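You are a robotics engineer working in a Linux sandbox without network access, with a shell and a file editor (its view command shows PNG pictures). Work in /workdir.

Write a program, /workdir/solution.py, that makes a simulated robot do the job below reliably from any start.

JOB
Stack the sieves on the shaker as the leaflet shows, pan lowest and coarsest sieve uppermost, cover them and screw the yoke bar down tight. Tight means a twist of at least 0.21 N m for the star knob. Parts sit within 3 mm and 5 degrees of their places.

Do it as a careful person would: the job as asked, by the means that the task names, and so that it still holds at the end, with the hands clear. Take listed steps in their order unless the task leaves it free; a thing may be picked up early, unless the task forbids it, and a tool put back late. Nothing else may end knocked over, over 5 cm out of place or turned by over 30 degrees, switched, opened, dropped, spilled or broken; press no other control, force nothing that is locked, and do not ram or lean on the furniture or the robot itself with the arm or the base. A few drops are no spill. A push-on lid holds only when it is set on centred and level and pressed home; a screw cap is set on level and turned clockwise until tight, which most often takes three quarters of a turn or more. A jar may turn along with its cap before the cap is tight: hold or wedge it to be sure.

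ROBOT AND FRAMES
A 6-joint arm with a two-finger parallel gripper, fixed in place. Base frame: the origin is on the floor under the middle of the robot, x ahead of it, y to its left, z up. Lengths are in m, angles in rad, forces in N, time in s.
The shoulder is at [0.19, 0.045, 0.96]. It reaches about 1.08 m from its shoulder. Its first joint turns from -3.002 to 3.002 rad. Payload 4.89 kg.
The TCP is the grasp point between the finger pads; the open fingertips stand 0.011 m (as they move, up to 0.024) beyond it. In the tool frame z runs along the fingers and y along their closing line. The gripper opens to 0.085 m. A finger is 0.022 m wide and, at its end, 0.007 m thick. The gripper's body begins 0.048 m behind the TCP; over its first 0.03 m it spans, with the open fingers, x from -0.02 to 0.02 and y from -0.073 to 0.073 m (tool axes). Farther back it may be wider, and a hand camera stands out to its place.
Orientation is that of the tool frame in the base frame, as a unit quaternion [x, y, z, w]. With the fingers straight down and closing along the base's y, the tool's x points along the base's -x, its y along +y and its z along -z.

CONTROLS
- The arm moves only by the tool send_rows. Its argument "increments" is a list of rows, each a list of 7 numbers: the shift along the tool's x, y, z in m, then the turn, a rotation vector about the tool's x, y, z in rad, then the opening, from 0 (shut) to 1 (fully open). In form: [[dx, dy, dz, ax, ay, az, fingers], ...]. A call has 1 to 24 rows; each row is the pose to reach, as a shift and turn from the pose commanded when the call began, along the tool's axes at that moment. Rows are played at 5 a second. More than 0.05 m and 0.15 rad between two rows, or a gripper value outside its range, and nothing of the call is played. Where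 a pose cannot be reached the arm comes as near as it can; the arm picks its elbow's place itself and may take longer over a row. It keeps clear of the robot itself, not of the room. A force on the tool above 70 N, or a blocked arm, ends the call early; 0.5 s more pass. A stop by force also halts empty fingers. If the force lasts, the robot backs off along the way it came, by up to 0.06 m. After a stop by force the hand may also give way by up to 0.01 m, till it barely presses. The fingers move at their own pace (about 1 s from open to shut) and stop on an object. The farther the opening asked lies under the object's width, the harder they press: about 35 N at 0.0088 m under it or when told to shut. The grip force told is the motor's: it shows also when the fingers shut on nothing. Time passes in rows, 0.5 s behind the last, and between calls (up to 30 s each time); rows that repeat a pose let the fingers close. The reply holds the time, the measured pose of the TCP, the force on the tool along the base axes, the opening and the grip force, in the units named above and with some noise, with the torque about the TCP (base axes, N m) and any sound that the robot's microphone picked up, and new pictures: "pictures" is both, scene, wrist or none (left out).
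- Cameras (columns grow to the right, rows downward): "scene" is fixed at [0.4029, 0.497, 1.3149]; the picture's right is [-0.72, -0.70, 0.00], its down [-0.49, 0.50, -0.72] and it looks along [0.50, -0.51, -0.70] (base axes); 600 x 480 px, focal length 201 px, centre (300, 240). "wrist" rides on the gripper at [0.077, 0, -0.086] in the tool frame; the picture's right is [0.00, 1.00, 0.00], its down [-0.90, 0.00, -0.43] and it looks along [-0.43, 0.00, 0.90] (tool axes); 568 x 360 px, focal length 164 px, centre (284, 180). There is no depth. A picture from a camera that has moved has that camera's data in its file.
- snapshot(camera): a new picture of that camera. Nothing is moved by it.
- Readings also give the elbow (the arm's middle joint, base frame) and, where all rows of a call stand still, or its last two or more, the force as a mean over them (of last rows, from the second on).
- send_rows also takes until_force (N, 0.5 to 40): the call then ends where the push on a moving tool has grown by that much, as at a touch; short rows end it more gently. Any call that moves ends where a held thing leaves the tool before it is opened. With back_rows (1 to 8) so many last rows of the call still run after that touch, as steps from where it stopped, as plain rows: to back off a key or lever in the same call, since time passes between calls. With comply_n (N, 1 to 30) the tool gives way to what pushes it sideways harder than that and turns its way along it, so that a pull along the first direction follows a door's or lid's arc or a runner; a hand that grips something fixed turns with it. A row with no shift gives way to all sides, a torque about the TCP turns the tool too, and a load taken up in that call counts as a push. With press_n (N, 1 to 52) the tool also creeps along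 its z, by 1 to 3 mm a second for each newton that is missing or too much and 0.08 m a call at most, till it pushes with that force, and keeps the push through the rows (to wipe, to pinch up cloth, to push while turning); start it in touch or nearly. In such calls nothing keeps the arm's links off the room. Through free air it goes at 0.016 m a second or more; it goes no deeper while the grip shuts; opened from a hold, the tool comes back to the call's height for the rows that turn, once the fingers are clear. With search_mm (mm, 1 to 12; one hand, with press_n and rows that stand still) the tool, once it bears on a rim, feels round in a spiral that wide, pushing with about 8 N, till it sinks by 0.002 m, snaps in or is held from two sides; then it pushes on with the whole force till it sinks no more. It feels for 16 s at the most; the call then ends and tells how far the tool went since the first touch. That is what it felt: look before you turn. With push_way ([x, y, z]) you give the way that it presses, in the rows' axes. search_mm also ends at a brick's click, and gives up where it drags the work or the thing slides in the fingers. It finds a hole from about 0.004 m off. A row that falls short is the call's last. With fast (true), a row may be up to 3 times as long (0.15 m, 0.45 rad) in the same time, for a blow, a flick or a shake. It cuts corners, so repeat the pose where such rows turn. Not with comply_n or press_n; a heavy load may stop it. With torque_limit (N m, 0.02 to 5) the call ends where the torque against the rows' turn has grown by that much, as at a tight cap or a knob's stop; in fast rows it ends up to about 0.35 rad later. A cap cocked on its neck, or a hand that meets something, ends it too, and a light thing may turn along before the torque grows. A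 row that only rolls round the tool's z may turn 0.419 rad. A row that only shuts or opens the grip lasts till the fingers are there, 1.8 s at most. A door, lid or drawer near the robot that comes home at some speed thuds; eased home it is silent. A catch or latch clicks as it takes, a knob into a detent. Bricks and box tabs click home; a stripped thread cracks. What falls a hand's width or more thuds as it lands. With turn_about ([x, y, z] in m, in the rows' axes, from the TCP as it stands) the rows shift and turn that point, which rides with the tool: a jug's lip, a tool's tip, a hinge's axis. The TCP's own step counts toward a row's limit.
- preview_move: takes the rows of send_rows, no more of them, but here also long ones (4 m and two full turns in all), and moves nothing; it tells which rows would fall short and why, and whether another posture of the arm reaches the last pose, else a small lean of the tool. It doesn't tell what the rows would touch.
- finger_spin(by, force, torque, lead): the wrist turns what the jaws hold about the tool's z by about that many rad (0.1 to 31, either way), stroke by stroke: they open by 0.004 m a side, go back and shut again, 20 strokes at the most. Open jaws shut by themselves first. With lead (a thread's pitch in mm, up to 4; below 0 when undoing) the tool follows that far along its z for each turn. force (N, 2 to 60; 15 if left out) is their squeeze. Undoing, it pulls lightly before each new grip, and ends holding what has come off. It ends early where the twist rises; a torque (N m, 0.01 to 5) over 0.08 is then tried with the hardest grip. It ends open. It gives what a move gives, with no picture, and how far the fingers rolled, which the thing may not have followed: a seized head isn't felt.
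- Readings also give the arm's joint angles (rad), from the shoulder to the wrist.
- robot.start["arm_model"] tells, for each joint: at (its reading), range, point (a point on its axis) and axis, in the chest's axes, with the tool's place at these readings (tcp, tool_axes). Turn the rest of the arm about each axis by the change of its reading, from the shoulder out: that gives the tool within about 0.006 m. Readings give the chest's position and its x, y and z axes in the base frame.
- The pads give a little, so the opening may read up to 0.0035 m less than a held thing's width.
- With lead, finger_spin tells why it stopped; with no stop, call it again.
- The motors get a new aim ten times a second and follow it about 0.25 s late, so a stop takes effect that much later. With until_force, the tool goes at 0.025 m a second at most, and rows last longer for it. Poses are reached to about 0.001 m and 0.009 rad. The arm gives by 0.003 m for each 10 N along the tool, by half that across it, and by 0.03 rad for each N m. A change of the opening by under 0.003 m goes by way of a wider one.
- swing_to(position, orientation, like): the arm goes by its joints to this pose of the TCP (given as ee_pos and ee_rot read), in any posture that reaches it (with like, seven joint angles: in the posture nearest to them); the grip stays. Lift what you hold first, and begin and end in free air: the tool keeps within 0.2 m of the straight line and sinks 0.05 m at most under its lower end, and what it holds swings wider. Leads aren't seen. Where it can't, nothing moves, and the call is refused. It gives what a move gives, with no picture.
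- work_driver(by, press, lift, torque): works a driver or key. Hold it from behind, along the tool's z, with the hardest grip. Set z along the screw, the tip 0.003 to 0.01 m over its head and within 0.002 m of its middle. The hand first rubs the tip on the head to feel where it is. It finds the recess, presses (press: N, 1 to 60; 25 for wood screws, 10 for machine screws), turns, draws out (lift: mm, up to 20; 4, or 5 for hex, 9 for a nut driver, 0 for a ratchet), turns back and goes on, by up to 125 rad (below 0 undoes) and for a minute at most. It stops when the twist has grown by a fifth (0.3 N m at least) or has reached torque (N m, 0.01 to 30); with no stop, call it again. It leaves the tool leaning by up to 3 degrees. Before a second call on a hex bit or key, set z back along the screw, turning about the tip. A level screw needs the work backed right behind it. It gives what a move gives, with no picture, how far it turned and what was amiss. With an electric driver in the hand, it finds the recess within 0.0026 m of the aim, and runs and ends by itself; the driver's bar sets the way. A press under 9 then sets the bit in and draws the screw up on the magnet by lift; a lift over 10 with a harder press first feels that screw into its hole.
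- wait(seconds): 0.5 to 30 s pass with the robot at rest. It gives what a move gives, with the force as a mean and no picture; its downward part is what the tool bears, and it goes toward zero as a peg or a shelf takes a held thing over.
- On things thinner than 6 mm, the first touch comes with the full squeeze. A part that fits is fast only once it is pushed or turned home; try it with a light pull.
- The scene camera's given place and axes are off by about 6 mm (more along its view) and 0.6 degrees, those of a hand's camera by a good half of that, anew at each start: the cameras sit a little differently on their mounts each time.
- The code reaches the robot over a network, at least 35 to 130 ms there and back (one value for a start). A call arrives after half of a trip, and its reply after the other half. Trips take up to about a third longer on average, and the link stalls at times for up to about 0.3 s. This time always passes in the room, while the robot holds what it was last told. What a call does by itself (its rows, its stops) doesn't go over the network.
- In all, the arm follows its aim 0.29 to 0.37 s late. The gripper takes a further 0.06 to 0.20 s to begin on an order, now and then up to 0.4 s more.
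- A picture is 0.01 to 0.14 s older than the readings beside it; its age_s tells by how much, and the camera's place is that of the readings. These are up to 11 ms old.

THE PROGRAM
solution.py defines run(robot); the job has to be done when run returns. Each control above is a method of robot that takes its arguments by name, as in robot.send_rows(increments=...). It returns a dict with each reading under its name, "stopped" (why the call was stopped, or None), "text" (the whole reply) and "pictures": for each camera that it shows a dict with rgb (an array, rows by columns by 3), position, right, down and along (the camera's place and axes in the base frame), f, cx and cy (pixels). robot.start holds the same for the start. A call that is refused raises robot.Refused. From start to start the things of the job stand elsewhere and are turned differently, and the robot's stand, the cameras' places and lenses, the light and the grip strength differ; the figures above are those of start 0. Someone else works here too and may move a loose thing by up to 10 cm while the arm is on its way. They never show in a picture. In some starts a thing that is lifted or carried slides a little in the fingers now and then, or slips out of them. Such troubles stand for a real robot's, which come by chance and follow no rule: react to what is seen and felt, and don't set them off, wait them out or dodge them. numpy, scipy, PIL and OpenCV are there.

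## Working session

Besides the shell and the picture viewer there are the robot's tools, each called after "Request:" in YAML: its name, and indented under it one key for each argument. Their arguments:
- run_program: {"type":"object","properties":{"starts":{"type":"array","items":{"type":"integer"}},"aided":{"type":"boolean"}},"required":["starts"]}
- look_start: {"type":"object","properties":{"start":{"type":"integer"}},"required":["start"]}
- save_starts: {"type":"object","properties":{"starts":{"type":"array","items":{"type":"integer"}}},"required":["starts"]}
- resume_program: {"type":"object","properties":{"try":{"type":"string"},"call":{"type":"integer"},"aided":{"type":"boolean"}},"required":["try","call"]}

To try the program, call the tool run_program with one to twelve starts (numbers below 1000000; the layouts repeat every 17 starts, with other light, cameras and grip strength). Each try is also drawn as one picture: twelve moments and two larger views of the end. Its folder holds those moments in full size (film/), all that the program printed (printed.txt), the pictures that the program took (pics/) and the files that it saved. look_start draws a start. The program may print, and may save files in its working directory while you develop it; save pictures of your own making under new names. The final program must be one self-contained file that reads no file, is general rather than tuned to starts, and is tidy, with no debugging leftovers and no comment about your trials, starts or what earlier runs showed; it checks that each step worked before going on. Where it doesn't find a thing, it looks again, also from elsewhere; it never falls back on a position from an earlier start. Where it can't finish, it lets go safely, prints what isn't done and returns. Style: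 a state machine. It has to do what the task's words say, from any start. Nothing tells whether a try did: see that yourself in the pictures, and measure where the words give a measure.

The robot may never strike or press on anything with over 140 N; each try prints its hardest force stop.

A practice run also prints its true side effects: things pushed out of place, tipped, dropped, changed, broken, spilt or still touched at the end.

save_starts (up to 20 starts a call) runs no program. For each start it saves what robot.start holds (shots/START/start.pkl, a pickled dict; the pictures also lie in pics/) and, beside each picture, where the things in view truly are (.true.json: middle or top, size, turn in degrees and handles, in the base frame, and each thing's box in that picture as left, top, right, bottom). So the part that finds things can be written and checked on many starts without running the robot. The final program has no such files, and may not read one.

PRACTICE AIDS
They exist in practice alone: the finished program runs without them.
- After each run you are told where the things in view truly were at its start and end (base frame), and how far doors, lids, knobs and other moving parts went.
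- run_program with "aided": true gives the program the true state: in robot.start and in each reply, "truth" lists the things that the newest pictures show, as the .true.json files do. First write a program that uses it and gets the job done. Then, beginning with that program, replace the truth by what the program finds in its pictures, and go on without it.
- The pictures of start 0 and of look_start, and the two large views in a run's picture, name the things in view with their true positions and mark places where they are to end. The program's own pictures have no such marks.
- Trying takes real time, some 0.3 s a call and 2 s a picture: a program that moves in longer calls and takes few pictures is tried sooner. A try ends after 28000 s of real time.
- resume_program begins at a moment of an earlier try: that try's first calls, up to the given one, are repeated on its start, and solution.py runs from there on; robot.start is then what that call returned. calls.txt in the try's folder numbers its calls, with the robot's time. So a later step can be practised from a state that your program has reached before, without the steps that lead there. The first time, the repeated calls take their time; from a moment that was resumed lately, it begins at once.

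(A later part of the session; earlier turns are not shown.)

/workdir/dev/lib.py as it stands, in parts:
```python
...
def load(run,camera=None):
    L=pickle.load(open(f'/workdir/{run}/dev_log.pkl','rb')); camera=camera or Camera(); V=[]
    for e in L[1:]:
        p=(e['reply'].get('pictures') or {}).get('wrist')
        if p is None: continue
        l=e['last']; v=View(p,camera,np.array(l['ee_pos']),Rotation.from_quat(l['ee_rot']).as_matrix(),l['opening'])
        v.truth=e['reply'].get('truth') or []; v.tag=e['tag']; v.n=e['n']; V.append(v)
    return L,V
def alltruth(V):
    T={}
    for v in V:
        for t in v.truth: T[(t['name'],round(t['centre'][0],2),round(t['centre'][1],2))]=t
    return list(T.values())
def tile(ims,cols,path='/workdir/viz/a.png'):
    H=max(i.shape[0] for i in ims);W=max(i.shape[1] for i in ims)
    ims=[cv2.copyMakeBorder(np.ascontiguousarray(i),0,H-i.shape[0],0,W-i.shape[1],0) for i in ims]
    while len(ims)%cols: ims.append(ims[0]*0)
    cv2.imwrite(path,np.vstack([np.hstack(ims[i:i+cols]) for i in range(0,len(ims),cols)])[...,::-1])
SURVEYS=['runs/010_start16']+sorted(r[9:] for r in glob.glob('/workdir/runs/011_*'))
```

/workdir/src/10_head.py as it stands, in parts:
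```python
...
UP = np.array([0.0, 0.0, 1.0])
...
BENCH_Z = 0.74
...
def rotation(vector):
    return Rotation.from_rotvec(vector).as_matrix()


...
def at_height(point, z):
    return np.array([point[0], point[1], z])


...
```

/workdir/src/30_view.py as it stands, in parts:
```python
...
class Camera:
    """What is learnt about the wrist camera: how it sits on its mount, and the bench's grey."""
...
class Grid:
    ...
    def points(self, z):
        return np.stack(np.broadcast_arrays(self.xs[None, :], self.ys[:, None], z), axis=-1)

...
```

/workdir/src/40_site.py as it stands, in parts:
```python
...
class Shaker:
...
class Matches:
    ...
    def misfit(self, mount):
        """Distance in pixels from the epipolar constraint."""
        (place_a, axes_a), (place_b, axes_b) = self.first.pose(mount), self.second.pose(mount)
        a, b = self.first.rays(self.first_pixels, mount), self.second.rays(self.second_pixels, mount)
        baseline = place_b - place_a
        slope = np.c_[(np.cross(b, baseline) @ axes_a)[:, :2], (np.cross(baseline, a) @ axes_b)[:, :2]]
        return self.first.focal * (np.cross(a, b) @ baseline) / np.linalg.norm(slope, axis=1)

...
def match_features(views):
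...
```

```bash
cd /workdir && cat src/10_head.py src/20_arm.py
```

```text
"""Stack the sieves on the shaker, cover them and screw the yoke bar down."""
from dataclasses import dataclass, field

import cv2
import numpy as np
from scipy.ndimage import gaussian_filter1d, map_coordinates
from scipy.optimize import least_squares
from scipy.spatial.transform import Rotation

UP = np.array([0.0, 0.0, 1.0])

# The workplace, in metres.
BENCH_Z = 0.74
HOUSING = (0.200, 0.150)
HOUSING_Z = BENCH_Z + 0.045
PLATE = (0.160, 0.100)
PLATE_Z = BENCH_Z + 0.054
RING_RADIUS = 0.0396
RING_Z = PLATE_Z + 0.003
ROD_OFFSET = 0.062
ROD_TOP = BENCH_Z + 0.238
TRAVEL_Z = BENCH_Z + 0.31

# The hand.
FULL_OPENING = 0.085
CAMERA_PLACE = np.array([0.077, 0.0, -0.086])


def unit(angle):
    return np.array([np.cos(angle), np.sin(angle), 0.0])


def wrap(angle):
    return (angle + np.pi) % (2 * np.pi) - np.pi


def rotation(vector):
    return Rotation.from_rotvec(vector).as_matrix()


def rotation_vector(matrix):
    return Rotation.from_matrix(matrix).as_rotvec()


def at_height(point, z):
    return np.array([point[0], point[1], z])


def hand_down(yaw, lean=(0.0, 0.0, 0.0)):
    """Tool axes with the fingers down, the camera side towards yaw, leant by a rotation vector."""
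    c, s = np.cos(yaw), np.sin(yaw)
    return rotation(lean) @ np.array([[c, s, 0.0], [s, -c, 0.0], [0.0, 0.0, -1.0]])


def lean_of(axis):
    """The rotation vector that takes the vertical to the given upward axis."""
    normal = np.cross(UP, axis)
    size = np.linalg.norm(normal)
    return normal * (np.arctan2(size, axis[2]) / size if size > 1e-9 else 1.0)


def yaw_and_lean(axes):
    """The inverse of hand_down."""
    lean = lean_of(-axes[:, 2])
    side = rotation(-lean) @ axes[:, 0]
    return np.arctan2(side[1], side[0]), lean


class Kinematics:
    """Where the links lie for a tool pose, with the elbow up and the wrist pointing outwards."""

    def __init__(self, start):
        model = start["arm_model"]
        chest = np.array(start["chest axes"])
        points = np.array(model["point"]) @ chest + start["chest position"]
        axes = np.array(model["axis"]) @ chest
        tcp = np.array(model["tcp"]) @ chest + start["chest position"]
        side = axes[1]

        def span(a, b):
            return np.linalg.norm(np.cross(b - a, side))

        wrist = points[5] + axes[5] * ((tcp - points[5]) @ axes[5])
        self.base = at_height(points[0], points[1][2])
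        self.upper_arm = span(points[1], points[3])
        self.forearm = span(points[3], points[4])
        self.wrist_link = span(points[4], wrist)
        self.wrist_offset = (wrist - self.base) @ side
        self.forearm_offset = (points[4] - self.base) @ side
        self.tool_length = np.linalg.norm(tcp - wrist)
        self.roll_limit = model["range"][6][1]

    def heading(self, wrist):
        offset = wrist - self.base
        radius = np.maximum(np.hypot(offset[..., 0], offset[..., 1]), self.wrist_offset + 1e-6)
        return np.arctan2(offset[..., 1], offset[..., 0]) - np.arcsin(self.wrist_offset / radius)

    def middle_yaw(self, place, axes):
        """The yaw at which the last joint is in the middle of its range."""
        return self.heading(place - self.tool_length * axes[:, 2]) + np.pi

    def solve(self, places, axes):
        """Link points from the wrist to the elbow, reach to spare and roll of the last joint."""
        along = axes[:, :, 2]
        wrist = places - self.tool_length * along
        heading = self.heading(wrist)
        ahead = np.stack([np.cos(heading), np.sin(heading), 0 * heading], axis=1)
        side = np.cross(UP, ahead)
        outward = np.cross(along, side)
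        outward /= np.linalg.norm(outward, axis=1, keepdims=True)
        knuckle = wrist - self.wrist_link * outward
        end = knuckle - (self.wrist_offset - self.forearm_offset) * side
        radial, rise = np.sum((end - self.base) * ahead, axis=1), end[:, 2] - self.base[2]
        reach = np.hypot(radial, rise)
        cosine = (self.upper_arm ** 2 + reach ** 2 - self.forearm ** 2) / (2 * self.upper_arm * reach)
        pitch = np.arctan2(rise, radial) + np.arccos(np.clip(cosine, -1, 1))
        elbow = self.base + self.forearm_offset * side + self.upper_arm * (
            ahead * np.cos(pitch)[:, None] + UP * np.sin(pitch)[:, None])
        roll = np.arctan2(np.sum(outward * axes[:, :, 1], axis=1), -np.sum(outward * axes[:, :, 0], axis=1))
        spare = np.minimum(self.upper_arm + self.forearm - reach, radial - 0.08)
        return (wrist, knuckle, end, elbow), spare, roll

    def reachable(self, places, axes, reach_margin=0.008, roll_margin=0.12):
        _, spare, roll = self.solve(places, axes)
        return (spare > reach_margin) & (np.abs(roll) < self.roll_limit - roll_margin)

    def between(self, start, goal, step=0.04, turn=0.13):
        """Poses along the straight way from start to goal; the wrist keeps inside its range."""
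        ends = []
        for place, axes in (start, goal):
            yaw, lean = yaw_and_lean(axes)
            middle = self.middle_yaw(place, axes)
            ends.append((middle + wrap(yaw - middle), lean))
        (yaw0, lean0), (yaw1, lean1) = ends
        shift = goal[0] - start[0]
        rows = max(np.linalg.norm(shift) / step, np.hypot(yaw1 - yaw0, np.linalg.norm(lean1 - lean0)) / turn)
        speeds = np.ones(max(1, int(np.ceil(rows))))
        if rows > 1.5:
            speeds = np.r_[0.4, speeds, 0.5, 0.2]
        share = np.cumsum(speeds) / speeds.sum()
        leans = rotation(lean0 + np.outer(share, lean1 - lean0))
        yaws = rotation(np.outer(yaw0 + share * (yaw1 - yaw0), UP))
        return start[0] + np.outer(share, shift), leans @ yaws @ hand_down(0.0)


class Arm:
    """Sends rows, and keeps track of the commanded and the measured pose."""

    MAX_ROWS = 22

    def __init__(self, robot):
        self.robot = robot
        self.kinematics = Kinematics(robot.start)
        self.fingers = min(1.0, robot.start["opening"] / FULL_OPENING)
        self.absorb(robot.start)
        self.aim_at_measured()

    def absorb(self, reading):
        self.reading = reading
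        self.place = np.array(reading["ee_pos"])
        self.axes = Rotation.from_quat(reading["ee_rot"]).as_matrix()
        self.opening = reading["opening"]
        self.stopped = reading["stopped"]

    def aim_at_measured(self):
        self.aim, self.aim_axes = self.place.copy(), self.axes.copy()

    @property
    def pose(self):
        return self.aim, self.aim_axes

    def follow(self, places, axes, rest=0, **options):
        """Play the poses; False if the arm was stopped or fell short."""
        for first in range(0, len(places), self.MAX_ROWS):
            chunk = slice(first, first + self.MAX_ROWS)
            shifts = (places[chunk] - self.aim) @ self.aim_axes
            turns = rotation_vector(self.aim_axes.T @ axes[chunk])
            rows = [[*map(float, shift), *map(float, turn), self.fingers] for shift, turn in zip(shifts, turns)]
            if first + self.MAX_ROWS >= len(places):
                rows += [rows[-1]] * min(rest, 24 - len(rows))
            self.absorb(self.robot.send_rows(increments=rows, **options))
            self.aim, self.aim_axes = places[chunk][-1].copy(), axes[chunk][-1].copy()
            astray = (np.linalg.norm(self.place - self.aim) > 0.02 or "out of reach" in self.reading["text"]
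                      or np.linalg.norm(rotation_vector(self.axes @ self.aim_axes.T)) > 0.08)
            if self.stopped or astray:
                self.aim_at_measured()
                return False
        return True

    def move(self, place, axes=None, step=0.04, rest=1, **options):
        goal = (np.asarray(place, float), self.aim_axes if axes is None else axes)
        return self.follow(*self.kinematics.between(self.pose, goal, step), rest=rest, **options)

    def shift(self, offset, **options):
        return self.move(self.aim + offset, **options)

    def set_opening(self, width):
        self.fingers = float(np.clip(width / FULL_OPENING, 0.0, 1.0))
        return self.shift(np.zeros(3), rest=2)

    def rest(self, seconds=0.5):
        self.absorb(self.robot.wait(seconds=seconds))

    def picture(self):
        return self.robot.snapshot(camera="wrist")["pictures"]["wrist"]
```

```bash
cd /workdir && cat src/30_view.py src/40_site.py
```

```text
def brassiness(rgb):
    red, green, blue = np.moveaxis(rgb, -1, 0)
    return (np.minimum(red, 1.25 * green) - blue) / (red + green + blue + 0.15)


def tealness(rgb):
    red, green, blue = np.moveaxis(rgb, -1, 0)
    return (np.minimum(green, 1.1 * blue) - red - np.maximum(blue - 1.3 * green, 0)) / (red + green + blue + 0.3)


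def brightness(rgb):
    return rgb.mean(axis=-1)


def fingertip_depth(opening):
    """How far the fingertips stand beyond the TCP."""
    return 0.024 - 0.013 * (opening / FULL_OPENING) ** 2


class Camera:
    """What is learnt about the wrist camera: how it sits on its mount, and the bench's grey."""

    def __init__(self):
        self.mount = np.zeros(6)
        self.grey = None


class View:
    """A wrist picture with colours relative to the bench's grey, and the tool pose it was taken at."""

    def __init__(self, picture, camera, tool_place, tool_axes, opening):
        self.camera = camera
        self.raw = picture["rgb"]
        if camera.grey is None:
            camera.grey = np.median(self.raw[40:190, 150:-150].reshape(-1, 3), axis=0)
        self.given_place = np.array(picture["position"], float)
        self.given_axes = Rotation.from_matrix(
            np.stack([picture["right"], picture["down"], picture["along"]], axis=1)).as_matrix()
        self.focal = picture["f"]
        self.centre = np.array([picture["cx"], picture["cy"]]) - 0.5
        self.tool_place, self.tool_axes, self.opening = tool_place, tool_axes, opening
        self.refresh()

    def refresh(self):
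        self.rgb = (self.raw / self.camera.grey).astype(np.float32)
        self.place, self.axes = self.pose(self.camera.mount)
        self.free = self.free_of_hand()

    def pose(self, mount):
        return self.given_place + self.given_axes @ mount[:3], self.given_axes @ rotation(mount[3:])

    def project(self, points, mount=None):
        place, axes = (self.place, self.axes) if mount is None else self.pose(mount)
        local = (points - place) @ axes
        return self.centre + self.focal * local[..., :2] / np.maximum(local[..., 2:], 1e-3)

    def rays(self, pixels, mount=None):
        axes = self.axes if mount is None else self.pose(mount)[1]
        flat = (pixels - self.centre) / self.focal
        return np.concatenate([flat, np.ones_like(flat[..., :1])], axis=-1) @ axes.T

    def on_level(self, pixels, z):
        rays = self.rays(np.asarray(pixels, float))
        return self.place + rays * (z - self.place[2]) / rays[..., 2:]

    def outline(self, points):
        return cv2.convexHull(np.clip(self.project(points), -5000, 5000).round().astype(np.int32))

    def free_of_hand(self):
        """1 where the picture is not covered by the gripper."""
        half, tip = self.opening / 2, fingertip_depth(self.opening)
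        pad = [(0.011, half, tip), (0.011, half + 0.009, tip), (0.011, half, tip - 0.04),
               (0.011, half + 0.014, tip - 0.035)]
        links = [(0.018, half + 0.002, tip - 0.04), (0.014, half + 0.031, tip - 0.042),
                 (0.015, half * 0.4 + 0.056, -0.075), (0.018, 0.006, -0.075)]
        body = [(0.02, 0.0, -0.066), (0.02, 0.03, -0.066), (0.036, 0.03, -0.09), (0.036, 0.0, -0.09)]
        free = np.ones(self.raw.shape[:2], np.uint8)
        for corners in (pad, links, body):
            for side in (1, -1):
                solid = np.array([(x * face, y * side, z) for x, y, z in corners for face in (1, -1)])
                cv2.fillConvexPoly(free, self.outline(self.tool_place + solid @ self.tool_axes.T), 0)
        return cv2.erode(free, np.ones((5, 5), np.uint8), borderType=cv2.BORDER_CONSTANT, borderValue=0)

    def sample(self, image, pixels):
        """Interpolated values of an image at a 2-D grid of pixel places."""
        return cv2.remap(image, pixels.astype(np.float32), None, cv2.INTER_LINEAR)

    def sees(self, pixels, mask=None):
        mask = self.free if mask is None else mask
        columns, rows = np.moveaxis(np.round(pixels).astype(int), -1, 0)
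        return mask[np.clip(rows, 0, mask.shape[0] - 1), np.clip(columns, 0, mask.shape[1] - 1)] > 0


class Grid:
    """A level raster over the bench, onto which pictures are rectified."""

    def __init__(self, middle, half_size, cell):
        self.cell = cell
        count = int(half_size / cell)
        steps = np.arange(-count, count + 1) * cell
        self.xs, self.ys = middle[0] + steps, middle[1] + steps

    def points(self, z):
        return np.stack(np.broadcast_arrays(self.xs[None, :], self.ys[:, None], z), axis=-1)

    def point(self, index, z):
        return np.array([self.xs[index[1]], self.ys[index[0]], z])

    def kernel_axes(self, half_size, yaw=0.0):
        """Coordinates along and across yaw of the cells of a filter kernel."""
        count = int(np.ceil(half_size / self.cell))
        steps = np.arange(-count, count + 1) * self.cell
        x, y = steps[None, :], steps[:, None]
        return x * np.cos(yaw) + y * np.sin(yaw), y * np.cos(yaw) - x * np.sin(yaw)


def mean_under(image, region):
    return cv2.filter2D(image.astype(np.float32), -1, (region / region.sum()).astype(np.float32),
                        borderType=cv2.BORDER_CONSTANT)


def peak(score):
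    return np.unravel_index(np.argmax(score), score.shape)


def circle(radius, z, count=72):
    """Points on a level circle, and the outward normals."""
    angles = np.linspace(0, 2 * np.pi, count, endpoint=False)
    normals = np.stack([np.cos(angles), np.sin(angles), 0 * angles], axis=1)
    return normals * radius + UP * z, normals


def rectangle(size, z, counts, inset=0.85):
    """Points on the sides of a level rectangle, and the outward normals."""
    points, normals = [], []
    for axis, count in enumerate(counts):
        for side in (1, -1):
            normal = np.eye(3)[1 - axis] * side
            along = np.outer(np.linspace(-inset, inset, count), np.eye(3)[axis]) * size[axis] / 2
            points.append(along + normal * size[1 - axis] / 2 + UP * z)
            normals.append(np.tile(normal, (count, 1)))
    return np.vstack(points), np.vstack(normals)


def trace(view, points, tangents, outward, image, kind, span):
    """Search across a projected contour for an edge or a dark line.

    Returns the pixels found, the outward normals in the picture and how marked each find is.
    """
    pixels = view.project(points)
    along = view.project(points + 1e-4 * tangents) - pixels
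    normals = np.stack([along[:, 1], -along[:, 0]], axis=1)
    normals /= np.linalg.norm(normals, axis=1, keepdims=True) + 1e-12
    normals *= np.sign(np.sum(normals * (view.project(points + 1e-4 * outward) - pixels), axis=1))[:, None]
    offsets = np.arange(-span - 2, span + 2.01, 0.25)
    line = pixels[:, None] + normals[:, None] * offsets[None, :, None]
    profile = view.sample(image, line)
    if kind == "dark line":
        response = gaussian_filter1d(profile, 3.5, axis=1, order=2) * 16
    else:
        response = gaussian_filter1d(profile, 2.0, axis=1, order=1) * 4
        if kind == "any edge":
            response = np.linalg.norm(np.atleast_3d(response), axis=2)
        elif kind == "falling edge":
            response = -response
    response, offsets = response[:, 7:-7], offsets[7:-7]
    best = 1 + np.argmax(response[:, 1:-1] * (1 - 0.3 * (offsets[1:-1] / span) ** 2), axis=1)
    before, top, after = (response[np.arange(len(best)), best + k] for k in (-1, 0, 1))
    found = offsets[best] + 0.125 * np.clip((before - after) / np.minimum(before - 2 * top + after, -1e-9), -2, 2)
    ends = line[:, [8, len(line[0]) // 2, -9]]
    return pixels + normals * found[:, None], normals, np.maximum(top, 0) * view.sees(ends).all(axis=1)


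@dataclass
class Shaker:
    centre: np.ndarray
    yaw: float

    @property
    def axes(self):
        """Columns: along the rods, towards the back, up."""
        return rotation(UP * self.yaw)

    @property
    def front(self):
        return self.yaw - np.pi / 2

    def point(self, across, back, z):
        return at_height(self.centre + self.axes @ [across, back, 0.0], z)

    def rod(self, side, z=ROD_TOP):
        return self.point(side * ROD_OFFSET, 0.0, z)


def spot_shaker(view, base):
    """Match the teal frame that shows round the shaker's plate; None if it is not in view."""
    grid = Grid(base + [0.55, 0.0, 0.0], 0.8, 0.004)
    pixels = view.project(grid.points(HOUSING_Z))
    teal = np.clip(view.sample(tealness(view.rgb), pixels), 0.0, 0.1) * view.sees(pixels)
    best_score, best = 0.04, None
    for yaw in np.radians(np.arange(0, 180, 3)):
        along, across = map(np.abs, grid.kernel_axes(0.15, yaw))

        def inside(size, margin=0.0):
            return (along < size[0] / 2 + margin) & (across < size[1] / 2 + margin)

        frame = inside(HOUSING) & ~inside(PLATE)
        score = mean_under(teal, frame) - mean_under(teal, inside(HOUSING, 0.02) & ~frame)
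        index = peak(score)
        if score[index] > best_score:
            centre = grid.point(index, 0.0)
            facing = unit(yaw + np.pi / 2) @ (centre - base) > 0
            best_score, best = score[index], Shaker(centre, yaw if facing else yaw + np.pi)
    return best


@dataclass
class Matches:
    """Picture features that two views have in common."""
    first: View
    second: View
    first_pixels: np.ndarray
    second_pixels: np.ndarray

    def misfit(self, mount):
        """Distance in pixels from the epipolar constraint."""
        (place_a, axes_a), (place_b, axes_b) = self.first.pose(mount), self.second.pose(mount)
        a, b = self.first.rays(self.first_pixels, mount), self.second.rays(self.second_pixels, mount)
        baseline = place_b - place_a
        slope = np.c_[(np.cross(b, baseline) @ axes_a)[:, :2], (np.cross(baseline, a) @ axes_b)[:, :2]]
        return self.first.focal * (np.cross(a, b) @ baseline) / np.linalg.norm(slope, axis=1)

    def points(self):
        """The features' places, and the sine of the angle at which their rays cross."""
        a, b = self.first.rays(self.first_pixels), self.second.rays(self.second_pixels)
        normal = np.cross(a, b)
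        square = np.sum(normal ** 2, axis=1) + 1e-12
        depth = np.sum(np.cross(self.second.place - self.first.place, b) * normal, axis=1) / square
        sine = np.sqrt(square) / np.linalg.norm(a, axis=1) / np.linalg.norm(b, axis=1)
        return self.first.place + a * depth[:, None], sine


def match_features(views):
    sift = cv2.SIFT_create(contrastThreshold=0.015, enable_precise_upscale=True)
    features = []
    for view in views:
        grey = np.clip(brightness(view.rgb) * 120, 0, 255).astype(np.uint8)
        keys, descriptions = sift.detectAndCompute(grey, cv2.erode(view.free, np.ones((11, 11), np.uint8)))
        small = [i for i, key in enumerate(keys) if key.size < 8]
        if len(small) > 10:
            features.append((view, np.array([keys[i].pt for i in small]), descriptions[small]))
    found = []
    for i, (first, first_pixels, first_descriptions) in enumerate(features):
        for second, second_pixels, second_descriptions in features[:i]:
            pairs = np.array([(a.queryIdx, a.trainIdx)
                              for a, b in cv2.BFMatcher().knnMatch(first_descriptions, second_descriptions, k=2)
                              if a.distance < 0.72 * b.distance], int).reshape(-1, 2)
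            matches = Matches(first, second, first_pixels[pairs[:, 0]], second_pixels[pairs[:, 1]])
            heights = matches.points()[0][:, 2] - BENCH_Z
            good = (np.abs(matches.misfit(first.camera.mount)) < 6) & (heights > -0.05) & (heights < 0.32)
            if good.any():
                found.append(Matches(first, second, matches.first_pixels[good], matches.second_pixels[good]))
    return found


def calibrate(views, matches, shaker):
    """Fit the camera's mounting error and the shaker's pose to all views together.

    Returns the shaker and the share of its contours that the pictures bear out.
    """
    camera = views[0].camera
    contours = [(*rectangle(PLATE, PLATE_Z, (30, 20)), tealness, "rising edge", 0.012),
                (*circle(RING_RADIUS, RING_Z, 60), brightness, "dark line", 0.03)]
    expected_error = np.r_[[0.004] * 3, [0.007] * 3]

    def feature_misfit(mount):
        return np.concatenate([0.3 * mount / expected_error] + [m.misfit(mount) for m in matches])

    def placed(points, pose):
        return points @ rotation(UP * pose[2]).T + [pose[0], pose[1], 0.0]

    def contour_misfit(state):
        return np.concatenate([np.sum((view.project(placed(points, state[6:]), state[:6]) - pixels) * normals, axis=1)
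                               for view, points, pixels, normals in traces])

    def adopt(mount):
        camera.mount = mount
        for view in views:
            view.refresh()

    adopt(least_squares(feature_misfit, camera.mount, loss="soft_l1", f_scale=0.3, x_scale=0.001).x)
    state = np.r_[camera.mount, shaker.centre[:2], shaker.yaw]
    for span in (5.0, 3.0, 1.5):
        traces = []
        for view in views:
            for points, normals, channel, kind, faintest in contours:
                outward = normals @ rotation(UP * state[8]).T
                pixels, across, strength = trace(view, placed(points, state[6:]), np.cross(UP, outward), outward,
                                                 channel(view.rgb), kind, span)
                steep = np.linalg.norm((view.place - shaker.centre)[:2]) < 0.7 * (view.place[2] - PLATE_Z)
                good = (strength > faintest) & steep
                traces.append((view, points[good], pixels[good], across[good]))
        state = least_squares(lambda s: np.r_[feature_misfit(s[:6]), contour_misfit(s)], state,
                              loss="cauchy", f_scale=0.4, x_scale=0.001).x
        adopt(state[:6])
    misfit = np.abs(contour_misfit(state))
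    return Shaker(np.array([state[6], state[7], 0.0]), state[8]), np.sum(misfit < 0.6) / max(len(misfit), 300)
```

```bash
cd /workdir && cat dev/hooks.py dev/lib.py dev/survey1.py dev/t_cal.py dev/tile.py dev/geo.py
```

```text
# ---------------- dev only: recording ----------------
import pickle as _pickle, time as _time
class Recorder:
    def __init__(s, robot):
        s.r = robot; s.start = robot.start; s.Refused = robot.Refused; s.log = []; s.n = 0
        s.last = robot.start; s.truth = {}; s.note = open('dev_log.txt', 'w')
        s.keep('start', {}, robot.start)
    def keep(s, name, kw, r):
        if 'ee_pos' in r: s.last = r
        s.log.append(dict(n=s.n, call=name, tag=TAG[0], kw={k: v for k, v in kw.items() if k != 'increments'}, reply=r if r.get('pictures') else {k: v for k, v in r.items()}, last={k: v for k, v in s.last.items() if k not in ('pictures', 'truth')}))
        for t in r.get('truth') or []: s.truth.setdefault(t['name'], []).append((s.n, t))
    def __getattr__(s, name):
        def f(**kw):
            r = getattr(s.r, name)(**kw); s.n += 1; s.keep(name, kw, r); return r
        return f
    def save(s):
        _pickle.dump(s.log, open('dev_log.pkl', 'wb')); s.note.close()
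TAG = ['']
import sys,glob,pickle,os,time
import numpy as np
np.set_printoptions(precision=4,suppress=True,linewidth=170)
exec(compile(''.join(open(f).read() for f in sorted(glob.glob('/workdir/src/*.py'))),'src','exec'),globals())
def load(run,camera=None):
    L=pickle.load(open(f'/workdir/{run}/dev_log.pkl','rb')); camera=camera or Camera(); V=[]
    for e in L[1:]:
        p=(e['reply'].get('pictures') or {}).get('wrist')
        if p is None: continue
        l=e['last']; v=View(p,camera,np.array(l['ee_pos']),Rotation.from_quat(l['ee_rot']).as_matrix(),l['opening'])
        v.truth=e['reply'].get('truth') or []; v.tag=e['tag']; v.n=e['n']; V.append(v)
    return L,V
def alltruth(V):
    T={}
    for v in V:
        for t in v.truth: T[(t['name'],round(t['centre'][0],2),round(t['centre'][1],2))]=t
    return list(T.values())
def tile(ims,cols,path='/workdir/viz/a.png'):
    H=max(i.shape[0] for i in ims);W=max(i.shape[1] for i in ims)
    ims=[cv2.copyMakeBorder(np.ascontiguousarray(i),0,H-i.shape[0],0,W-i.shape[1],0) for i in ims]
    while len(ims)%cols: ims.append(ims[0]*0)
    cv2.imwrite(path,np.vstack([np.hstack(ims[i:i+cols]) for i in range(0,len(ims),cols)])[...,::-1])
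SURVEYS=['runs/010_start16']+sorted(r[9:] for r in glob.glob('/workdir/runs/011_*'))
def run(robot):
    rec=Recorder(robot)
    try: survey(rec)
    finally: rec.save()
def survey(robot):
    a=Arm(robot); K=a.kinematics
    a.move([0.52,0,1.2],hand_down(np.pi),rest=2)
    S,front=coarse(a.picture())
    back=-unit(front); right=np.cross(back,[0,0,1])
    def clamp(p,R):
        while not K.reachable(p[None],R[None],0.02)[0]:
            d=p-K.base; d[2]=0; p=p-d/np.linalg.norm(d)*0.01
        return p
    for u in (0.4,0.2,-0.2,-0.4):
        R=hand_down(front); p=S+right*u-back*0.10-R[:,0]*0.077; p[2]=1.05
        assert a.move(clamp(p,R),R,rest=2); a.picture()
    mid=K.middle_yaw(at_height(S,1.05),hand_down(0))
    for k,(d,t) in enumerate(((150,0),(90,-15),(30,15),(-30,-20),(-90,15),(-150,0))):
        az=mid+np.radians(d)
        R=hand_down(az,hand_down(az)[:,1]*np.radians(t))
        p=S-unit(az)*0.04; p[2]=1.05
        assert a.move(clamp(p,R),R,rest=2); a.picture()
    q=K.solve(a.place[None],a.axes[None]); robot.note.write(f"{q[2]} {a.reading['joint angles']} {q[0][3]} {a.reading['elbow']} {K.__dict__}")
def coarse(p):
    rgb=p['rgb'].astype(np.float32); res=0.004
    xs=np.arange(0.2,1.1,res); ys=np.arange(-0.7,0.7,res)
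    X=np.stack(np.broadcast_arrays(xs[None,:],ys[:,None],0.785),-1)-p['position']
    z=X@p['along']; u=(p['cx']+p['f']*(X@p['right'])/z).astype(np.float32); v=(p['cy']+p['f']*(X@p['down'])/z).astype(np.float32)
    o=cv2.remap(rgb,u,v,cv2.INTER_LINEAR)
    med=np.median(rgb[:200,150:420].reshape(-1,3),0); o=o/med
    t=np.clip((np.minimum(o[...,1],o[...,2]*1.1)-o[...,0])/(o.sum(2)/3+0.15),0,0.3)*(o[...,2]<o[...,1]*1.3)
    best=(-1,)
    g=np.arange(-36,37)*res
    for yaw in np.radians(np.arange(0,180,3)):
        a=abs(g[None,:]*np.cos(yaw)+g[:,None]*np.sin(yaw)); b=abs(-g[None,:]*np.sin(yaw)+g[:,None]*np.cos(yaw))
        inner=(a<0.08)&(b<0.05); frame=(a<0.1)&(b<0.075)&~inner; out=(a<0.12)&(b<0.095)&~frame
        k=frame/frame.sum()-out/out.sum()
        s=cv2.filter2D(t.astype(np.float32),-1,k.astype(np.float32)); i=np.unravel_index(s.argmax(),s.shape)
        if s[i]>best[0]: best=(s[i],np.array([xs[i[1]],ys[i[0]],0]),yaw)
    front=best[2]+np.pi/2
    if unit(front)@best[1]>0: front+=np.pi
    return best[1],front%(2*np.pi)
exec(open('/workdir/dev/lib.py').read())
out={}
for run in SURVEYS:
    L,V=load(run); K=Kinematics(L[0]['reply']); t0=time.time()
    sh=spot_shaker(V[0],K.base); M=match_features(V)
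    e=np.r_[[0.004]*3,[0.007]*3]
    m0=least_squares(lambda m:np.concatenate([0.3*m/e]+[x.misfit(m) for x in M]),np.zeros(6),loss='cauchy',f_scale=.3,x_scale=.001).x
    s2,q=calibrate(V,M,sh); m1=V[0].camera.mount.copy()
    V[0].camera.mount=np.zeros(6)
    for v in V: v.refresh()
    s3,q3=calibrate(V,[],sh); m2=V[0].camera.mount.copy()
    print(run[9:],sum(len(m.first_pixels) for m in M),s2.centre[:2],round(np.degrees(s2.yaw)%360,2),round(q,2),(m1*1e3).round(1),'sift-only',((m0-m1)*1e3).round(1),'edge-only',((m2-m1)*1e3).round(1),((s3.centre-s2.centre)[:2]*1e3).round(1),round(time.time()-t0))
    out[run]=(m1,s2.centre,s2.yaw)
pickle.dump(out,open('/workdir/dev/cal.pkl','wb'))
import sys,cv2,numpy as np
out=sys.argv[1]; cols=int(sys.argv[2]); sc=float(sys.argv[3]); fs=sys.argv[4:]
ims=[]
for f in fs:
    im=cv2.imread(f); im=cv2.resize(im,None,fx=sc,fy=sc,interpolation=cv2.INTER_CUBIC if sc>=1 else cv2.INTER_AREA)
    cv2.putText(im,f.split('/')[-1][:-4],(4,16),0,0.55,(0,0,255),2); ims.append(im)
H=max(i.shape[0] for i in ims);W=max(i.shape[1] for i in ims)
ims=[cv2.copyMakeBorder(i,0,H-i.shape[0],0,W-i.shape[1],0) for i in ims]
while len(ims)%cols: ims.append(ims[0]*0)
cv2.imwrite(out,np.vstack([np.hstack(ims[i:i+cols]) for i in range(0,len(ims),cols)]))
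import pickle, numpy as np, cv2, json
def ray(p,u,v):
    d=np.array(p['along'])+np.array(p['right'])*(u-p['cx'])/p['f']+np.array(p['down'])*(v-p['cy'])/p['f']
    return d/np.linalg.norm(d)
def onz(p,u,v,z):
    d=ray(p,u,v); o=np.array(p['position']); return o+d*(z-o[2])/d[2]
def proj(p,X):
    d=np.asarray(X)-np.array(p['position']); z=d@np.array(p['along'])
    return np.stack([p['cx']+p['f']*(d@np.array(p['right']))/z,p['cy']+p['f']*(d@np.array(p['down']))/z],-1)
def tri(obs):
    A=np.zeros((3,3));b=np.zeros(3)
    for p,u,v in obs:
        d=ray(p,u,v);M=np.eye(3)-np.outer(d,d);A+=M;b+=M@np.array(p['position'])
    return np.linalg.solve(A,b)
def load(path):
    p=json.load(open(path[:-4]+'.json')); p['rgb']=cv2.imread(path)[:,:,::-1].copy()
    for k in ('position','right','down','along'): p[k]=np.array(p[k])
    return p
from scipy.spatial.transform import Rotation as Rot
from scipy.optimize import least_squares
from scipy.ndimage import map_coordinates, gaussian_filter1d
np.set_printoptions(precision=4,suppress=True,linewidth=160)
def fix(p,x):
    p=dict(p);C=np.stack([p['right'],p['down'],p['along']],1)
    p['position']=p['position']+C@np.array(x[:3]);C=C@Rot.from_rotvec(x[3:6]).as_matrix()
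    p['right'],p['down'],p['along']=C.T;p['cx']-=.5;p['cy']-=.5;return p
CAL1=[0.0008,0.0006,-0.0015,0.0059,0.005,0.0017]
def plane(p,o,ex,ey,w,h,res):
    a=(np.arange(int(w/res))+.5)*res-w/2;b=(np.arange(int(h/res))+.5)*res-h/2
    X=np.array(o)+a[None,:,None]*np.array(ex)-b[:,None,None]*np.array(ey)
    uv=proj(p,X).astype(np.float32)
    return cv2.remap(p['rgb'],uv[...,0],uv[...,1],cv2.INTER_CUBIC)
```

View /workdir/start0/pics/000_scene.png

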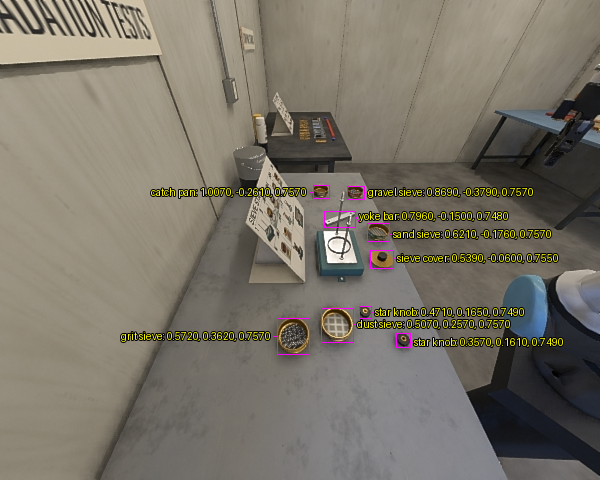

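```bash
cd /workdir && cat > /tmp/a.py <<'E'
exec(open('/workdir/dev/lib.py').read())
L,V=load('runs/011_start0')
tile([v.raw for v in V],3)
for t in alltruth(V): print(t)
E
python3 /tmp/a.py
```

```text
{'name': 'catch pan', 'centre': [1.007, -0.261, 0.757], 'size': [0.084, 0.084, 0.033], 'yaw': -133.0, 'tilt': 0, 'foot_top_z': [0.74, 0.773], 'handles': [[0.978, -0.234, 0.765]]}
{'name': 'dust sieve', 'centre': [0.507, 0.257, 0.757], 'size': [0.084, 0.084, 0.033], 'yaw': -138.0, 'tilt': 0, 'foot_top_z': [0.74, 0.773], 'handles': [[0.48, 0.286, 0.765]]}
{'name': 'sand sieve', 'centre': [0.621, -0.176, 0.757], 'size': [0.084, 0.084, 0.033], 'yaw': -120.0, 'tilt': 0, 'foot_top_z': [0.74, 0.773], 'handles': [[0.586, -0.156, 0.765]]}
{'name': 'grit sieve', 'centre': [0.572, 0.362, 0.757], 'size': [0.084, 0.084, 0.033], 'yaw': -165.0, 'tilt': 0, 'foot_top_z': [0.74, 0.773], 'handles': [[0.562, 0.4, 0.765]]}
{'name': 'gravel sieve', 'centre': [0.869, -0.379, 0.757], 'size': [0.084, 0.084, 0.033], 'yaw': -61.0, 'tilt': 0, 'foot_top_z': [0.74, 0.773], 'handles': [[0.834, -0.399, 0.765]]}
{'name': 'sieve cover', 'centre': [0.539, -0.06, 0.755], 'size': [0.084, 0.084, 0.031], 'yaw': -42.0, 'tilt': 0, 'foot_top_z': [0.74, 0.771], 'handles': [[0.539, -0.06, 0.762]]}
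{'name': 'yoke bar', 'centre': [0.796, -0.15, 0.748], 'size': [0.156, 0.024, 0.016], 'yaw': 73.0, 'tilt': 0, 'foot_top_z': [0.74, 0.756]}
{'name': 'star knob', 'centre': [0.471, 0.165, 0.749], 'size': [0.032, 0.032, 0.018], 'yaw': -11.0, 'tilt': 0, 'foot_top_z': [0.74, 0.758]}
{'name': 'star knob', 'centre': [0.357, 0.161, 0.749], 'size': [0.032, 0.032, 0.018], 'yaw': 127.0, 'tilt': 0, 'foot_top_z': [0.74, 0.758]}
{'name': 'leaflet', 'centre': [0.887, 0.129, 0.873], 'size': [0.42, 0.193, 0.265], 'yaw': -45.0, 'tilt': 0, 'foot_top_z': [0.74, 1.005]}
```

View /workdir/viz/a.png

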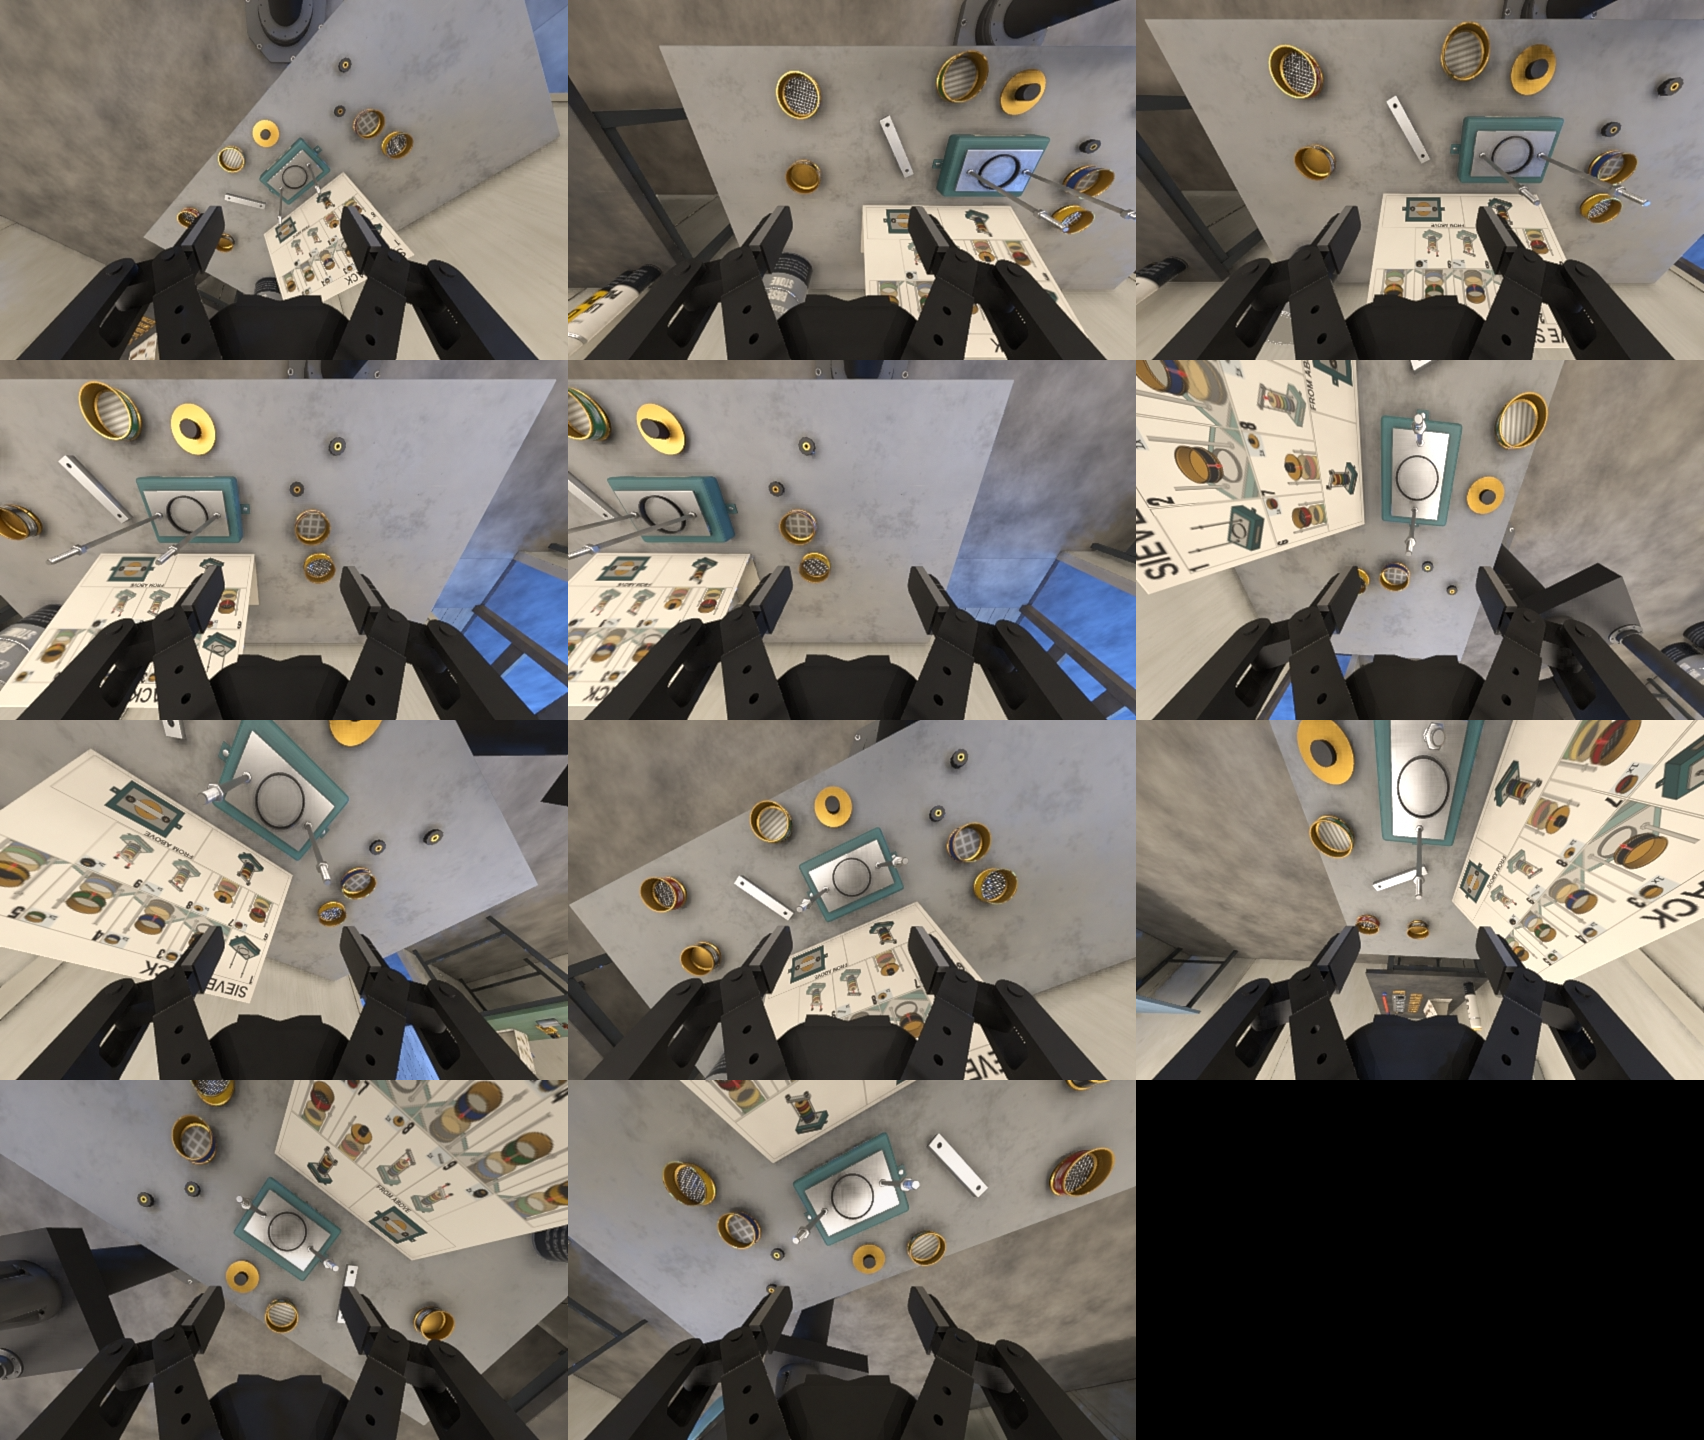

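```bash
cd /workdir && cat > /tmp/a.py <<'E'
exec(open('/workdir/dev/lib.py').read())
cal=pickle.load(open('dev/cal.pkl','rb'))
for run in SURVEYS:
    cam=Camera(); cam.mount=cal[run][0]
    L,V=load(run,cam); sh=Shaker(*cal[run][1:])
    T=alltruth(V); s=''
    for t in T:
        p=(np.array(t['centre'])-sh.centre)@sh.axes
        s+=f" {t['name'].split()[0][:4]}({p[0]*100:.0f},{p[1]*100:.0f})"
        if t['name']=='leaflet': s+=f"y{(t['yaw']-np.degrees(sh.yaw)+180)%360-180:.0f}"; lf=t
    print(run[9:],f"S({sh.centre[0]:.2f},{sh.centre[1]:.2f},{np.degrees(sh.yaw)%360-360:.0f})",s)
    M=match_features(V); P=[]
    for m in M:
        p,sn=m.points(); ok=(np.abs(m.misfit(cam.mount))<0.6)&(sn>0.2); P.append(p[ok])
    P=np.vstack(P); Q=(P-[*lf['centre'][:2],0])@rotation(UP*np.radians(lf['yaw']))
    k=(Q[:,2]>0.76)&(np.abs(Q[:,0])<0.23)&(np.abs(Q[:,1])<0.11)
    q=Q[k]; c=np.polyfit(q[:,2]-.74,q[:,1],1); r=q[:,1]-np.polyval(c,q[:,2]-.74); g=np.abs(r)<0.004; c=np.polyfit(q[g,2]-.74,q[g,1],1)
    print('      n',len(P),k.sum(),g.sum(),c,q[g].min(0),q[g].max(0))
E
python3 /tmp/a.py
```

```text
start16 S(0.55,-0.30,-90)  catc(28,-16) dust(-23,-1) sand(19,11) grit(-42,-12) grav(12,-18) siev(-7,-16) yoke(29,-4) star(-31,14) star(-3,14) leaf(10,32)y1
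      n 229 114 93 [ 0.5811 -0.0999] [-0.1968 -0.0895  0.76  ] [0.1575 0.0256 0.9551]
start0 S(0.67,0.03,-45)  catc(45,3) dust(-27,4) sand(11,-18) grit(-30,16) grav(43,-15) siev(-3,-16) yoke(22,-4) star(-23,-5) star(-31,-13) leaf(9,22)y0
      n 614 442 402 [ 0.5776 -0.1001] [-0.1959 -0.0899  0.7609] [0.1883 0.026  0.9579]
start10 S(0.74,0.18,-45)  catc(42,1) dust(-30,21) sand(-3,-19) grit(-37,-4) grav(16,-13) siev(-23,-11) yoke(22,6) star(-16,12) star(-37,8) leaf(0,28)y-8
      n 495 255 223 [ 0.5732 -0.0979] [-0.1959 -0.0876  0.7608] [0.1517 0.0241 0.9518]
start11 S(0.67,0.18,-45)  catc(44,-12) dust(-22,10) sand(18,14) grit(-37,-5) grav(6,-17) siev(-22,-5) yoke(31,-4) star(0,17) star(-38,12) leaf(9,32)y2
      n 310 99 77 [ 0.586  -0.1014] [-0.1756 -0.0897  0.7602] [ 0.1472 -0.0079  0.8979]
start13 S(0.53,0.18,-45)  catc(36,-4) dust(-23,5) sand(22,-8) grit(-29,21) grav(9,-15) siev(-28,-9) yoke(30,11) star(-43,6) star(-36,5) leaf(1,34)y-9
      n 315 117 90 [ 0.566  -0.0974] [-0.1763 -0.0881  0.7604] [0.1508 0.0116 0.9249]
start14 S(0.64,0.07,-45)  catc(32,-12) dust(-37,-11) sand(16,10) grit(-5,-15) grav(46,2) siev(13,-15) yoke(31,5) star(-17,3) star(-33,-0) leaf(-5,32)y-5
      n 261 154 130 [ 0.5767 -0.0981] [-0.2092 -0.0878  0.7602] [0.1577 0.0366 0.974 ]
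start15 S(0.60,0.18,-45)  catc(22,8) dust(-23,-4) sand(2,-17) grit(-34,18) grav(23,-13) siev(-16,-20) yoke(33,4) star(-32,4) star(-7,15) leaf(5,32)y9
      n 277 93 84 [ 0.5716 -0.0983] [-0.1883 -0.0891  0.7633] [0.1393 0.0073 0.925 ]
start18 S(0.64,0.21,-45)  catc(39,-9) dust(-20,-3) sand(34,9) grit(-27,-20) grav(10,-17) siev(-14,-15) yoke(19,-4) star(-31,-10) star(-40,4) leaf(-6,20)y13
      n 714 552 500 [ 0.5734 -0.0991] [-0.1991 -0.0891  0.7601] [0.2071 0.0486 0.9946]
start2 S(0.63,0.07,-45)  catc(31,-16) dust(-17,15) sand(25,8) grit(-38,5) grav(18,-11) siev(2,-16) yoke(38,6) star(-17,2) star(-26,5) leaf(-1,33)y-2
      n 378 184 152 [ 0.5814 -0.0995] [-0.1948 -0.0889  0.7601] [0.1769 0.0317 0.9649]
start4 S(0.63,0.14,-45)  catc(44,12) dust(-18,3) sand(5,-17) grit(-31,-15) grav(20,-12) siev(-14,-16) yoke(31,-0) star(-38,8) star(-35,1) leaf(9,25)y-9
      n 541 282 250 [ 0.5725 -0.0985] [-0.1959 -0.0884  0.76  ] [0.1769 0.0332 0.9673]
start5 S(0.53,0.18,-45)  catc(21,-16) dust(-32,-12) sand(19,8) grit(-8,-17) grav(8,-18) siev(-32,5) yoke(38,-0) star(-12,12) star(-24,16) leaf(5,34)y12
      n 286 141 116 [ 0.5717 -0.0982] [-0.1989 -0.0875  0.7604] [0.1498 0.0277 0.9594]
start7 S(0.70,0.14,-45)  catc(34,-14) dust(-28,0) sand(22,-0) grit(-36,-17) grav(19,-14) siev(-22,-12) yoke(37,4) star(-11,-10) star(-41,-1) leaf(-12,31)y0
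      n 319 141 132 [ 0.5639 -0.0989] [-0.1982 -0.0895  0.7604] [0.1518 0.0439 0.9928]
start9 S(0.60,0.25,-45)  catc(11,-15) dust(-21,5) sand(28,-5) grit(-38,6) grav(44,-8) siev(-18,-12) yoke(43,14) star(-12,11) star(-28,-17) leaf(10,25)y-4
      n 472 311 277 [ 0.5783 -0.0988] [-0.1961 -0.0874  0.7604] [0.1758 0.0477 0.9898]
```

```bash
cd /workdir && cat >> src/40_site.py <<'E'


@dataclass
class Leaflet:
    """The leaflet's stand: the middle of its front foot, its yaw and half the width it may have."""
    foot: np.ndarray
    yaw: float
    half_width: float

    def corners(self):
        slope = [0.0, LEAFLET_HEIGHT * np.tan(LEAFLET_LEAN), LEAFLET_HEIGHT]
        section = np.array([[0.0, 0.0, 0.0], slope, [0.0, LEAFLET_DEPTH, 0.0]])
        solid = np.vstack([section + [side * self.half_width, 0.0, 0.0] for side in (1, -1)])
        return self.foot + solid @ rotation(UP * self.yaw).T

    def distance(self, points):
        across, back, up = np.moveaxis((points - self.foot) @ rotation(UP * self.yaw), -1, 0)
        face = up * np.sin(LEAFLET_LEAN) - back * np.cos(LEAFLET_LEAN)
        section = np.maximum.reduce([face, up - LEAFLET_HEIGHT, back - LEAFLET_DEPTH])
        return beyond(section, np.abs(across) - self.half_width)


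def find_leaflet(matches, shaker):
    """Fit the leaning sheet behind the shaker to the matched features; None if too few lie on it."""
    points = []
    for pair in matches:
        places, sines = pair.points()
        points.append(places[(np.abs(pair.misfit(pair.first.camera.mount)) < 0.8) & (sines > 0.15)])
    points = np.vstack(points) - at_height(shaker.centre, BENCH_Z)
    points = points[(points[:, 2] > 0.02) & (np.linalg.norm(points, axis=1) < 0.7)]
    best = (14, None, None, None)
    for yaw in shaker.yaw + np.radians(np.arange(-40, 40.1, 0.5)):
        across, back, up = (points @ rotation(UP * yaw)).T
        back = back - up * np.tan(LEAFLET_LEAN)
        on_sheet = np.abs(back - np.arange(0.05, 0.45, 0.002)[:, None]) < 0.003
        chosen = on_sheet[np.argmax(on_sheet.sum(axis=1))]
        if chosen.sum() > best[0]:
            best = (chosen.sum(), yaw, np.sort(across[chosen]), np.median(back[chosen]))
    _, yaw, across, back = best
    if yaw is None:
        return None
    across = across[np.abs(across - np.median(across)) < 0.9 * LEAFLET_WIDTH]
    left, right = across[1], across[-2]
    foot = at_height(shaker.centre + rotation(UP * yaw) @ [(left + right) / 2, back, 0.0], BENCH_Z)
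    return Leaflet(foot, yaw, max(LEAFLET_WIDTH - (right - left) / 2, (right - left) / 2))
E
python3 - <<'E'
s=open('/workdir/src/10_head.py').read()
s=s.replace("TRAVEL_Z =","LEAFLET_WIDTH, LEAFLET_DEPTH, LEAFLET_HEIGHT = 0.42, 0.195, 0.265\nLEAFLET_LEAN = np.radians(30)\nTRAVEL_Z =")
s=s.replace('''def hand_down(''','''def beyond(*gaps):
    """Signed distance from a solid, given the distances beyond its mutually square faces."""
    return np.linalg.norm(np.maximum(gaps, 0), axis=0) + np.minimum(np.max(gaps, axis=0), 0)


def hand_down(''')
open('/workdir/src/10_head.py','w').write(s)
E
cat > /tmp/a.py <<'E'
exec(open('/workdir/dev/lib.py').read())
cal=pickle.load(open('dev/cal.pkl','rb')); out={}
for run in SURVEYS:
    cam=Camera(); cam.mount=cal[run][0]
    L,V=load(run,cam); sh=Shaker(*cal[run][1:3])
    lf=[t for t in alltruth(V) if t['name']=='leaflet'][0]
    l=find_leaflet(match_features(V),sh)
    print(run,(l.foot-[*lf['centre'][:2],.74])@rotation(UP*l.yaw),round((np.degrees(l.yaw)-lf['yaw']+180)%360-180,1),round(l.half_width,3))
    out[run]=cal[run][:3]+(l.foot,l.yaw,l.half_width)
pickle.dump(out,open('dev/cal.pkl','wb'))
E
python3 /tmp/a.py
```

```text
runs/010_start16 [-0.0095 -0.0996  0.    ] -0.5 0.253
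runs/011_start0 [-0.0117 -0.1001  0.    ] -0.0 0.236
runs/011_start10 [-0.0228 -0.0976  0.    ] -0.5 0.247
runs/011_start11 [-0.0033 -0.1006  0.    ] -0.5 0.269
runs/011_start13 [ 0.0102 -0.0978  0.    ] -0.5 0.279
runs/011_start14 [-0.0214 -0.098   0.    ] 0.0 0.246
runs/011_start15 [-0.0438 -0.099   0.    ] 0.5 0.277
runs/011_start18 [-0.0095 -0.0996  0.    ] -0.4 0.233
runs/011_start2 [-0.0086 -0.0991  0.    ] 0.0 0.251
runs/011_start4 [-0.015  -0.0987  0.    ] 0.1 0.239
runs/011_start5 [-0.0348 -0.0983  0.    ] -0.2 0.257
runs/011_start7 [-0.023  -0.0993  0.    ] 0.5 0.246
runs/011_start9 [-0.0122 -0.0983  0.    ] 0.1 0.236
```

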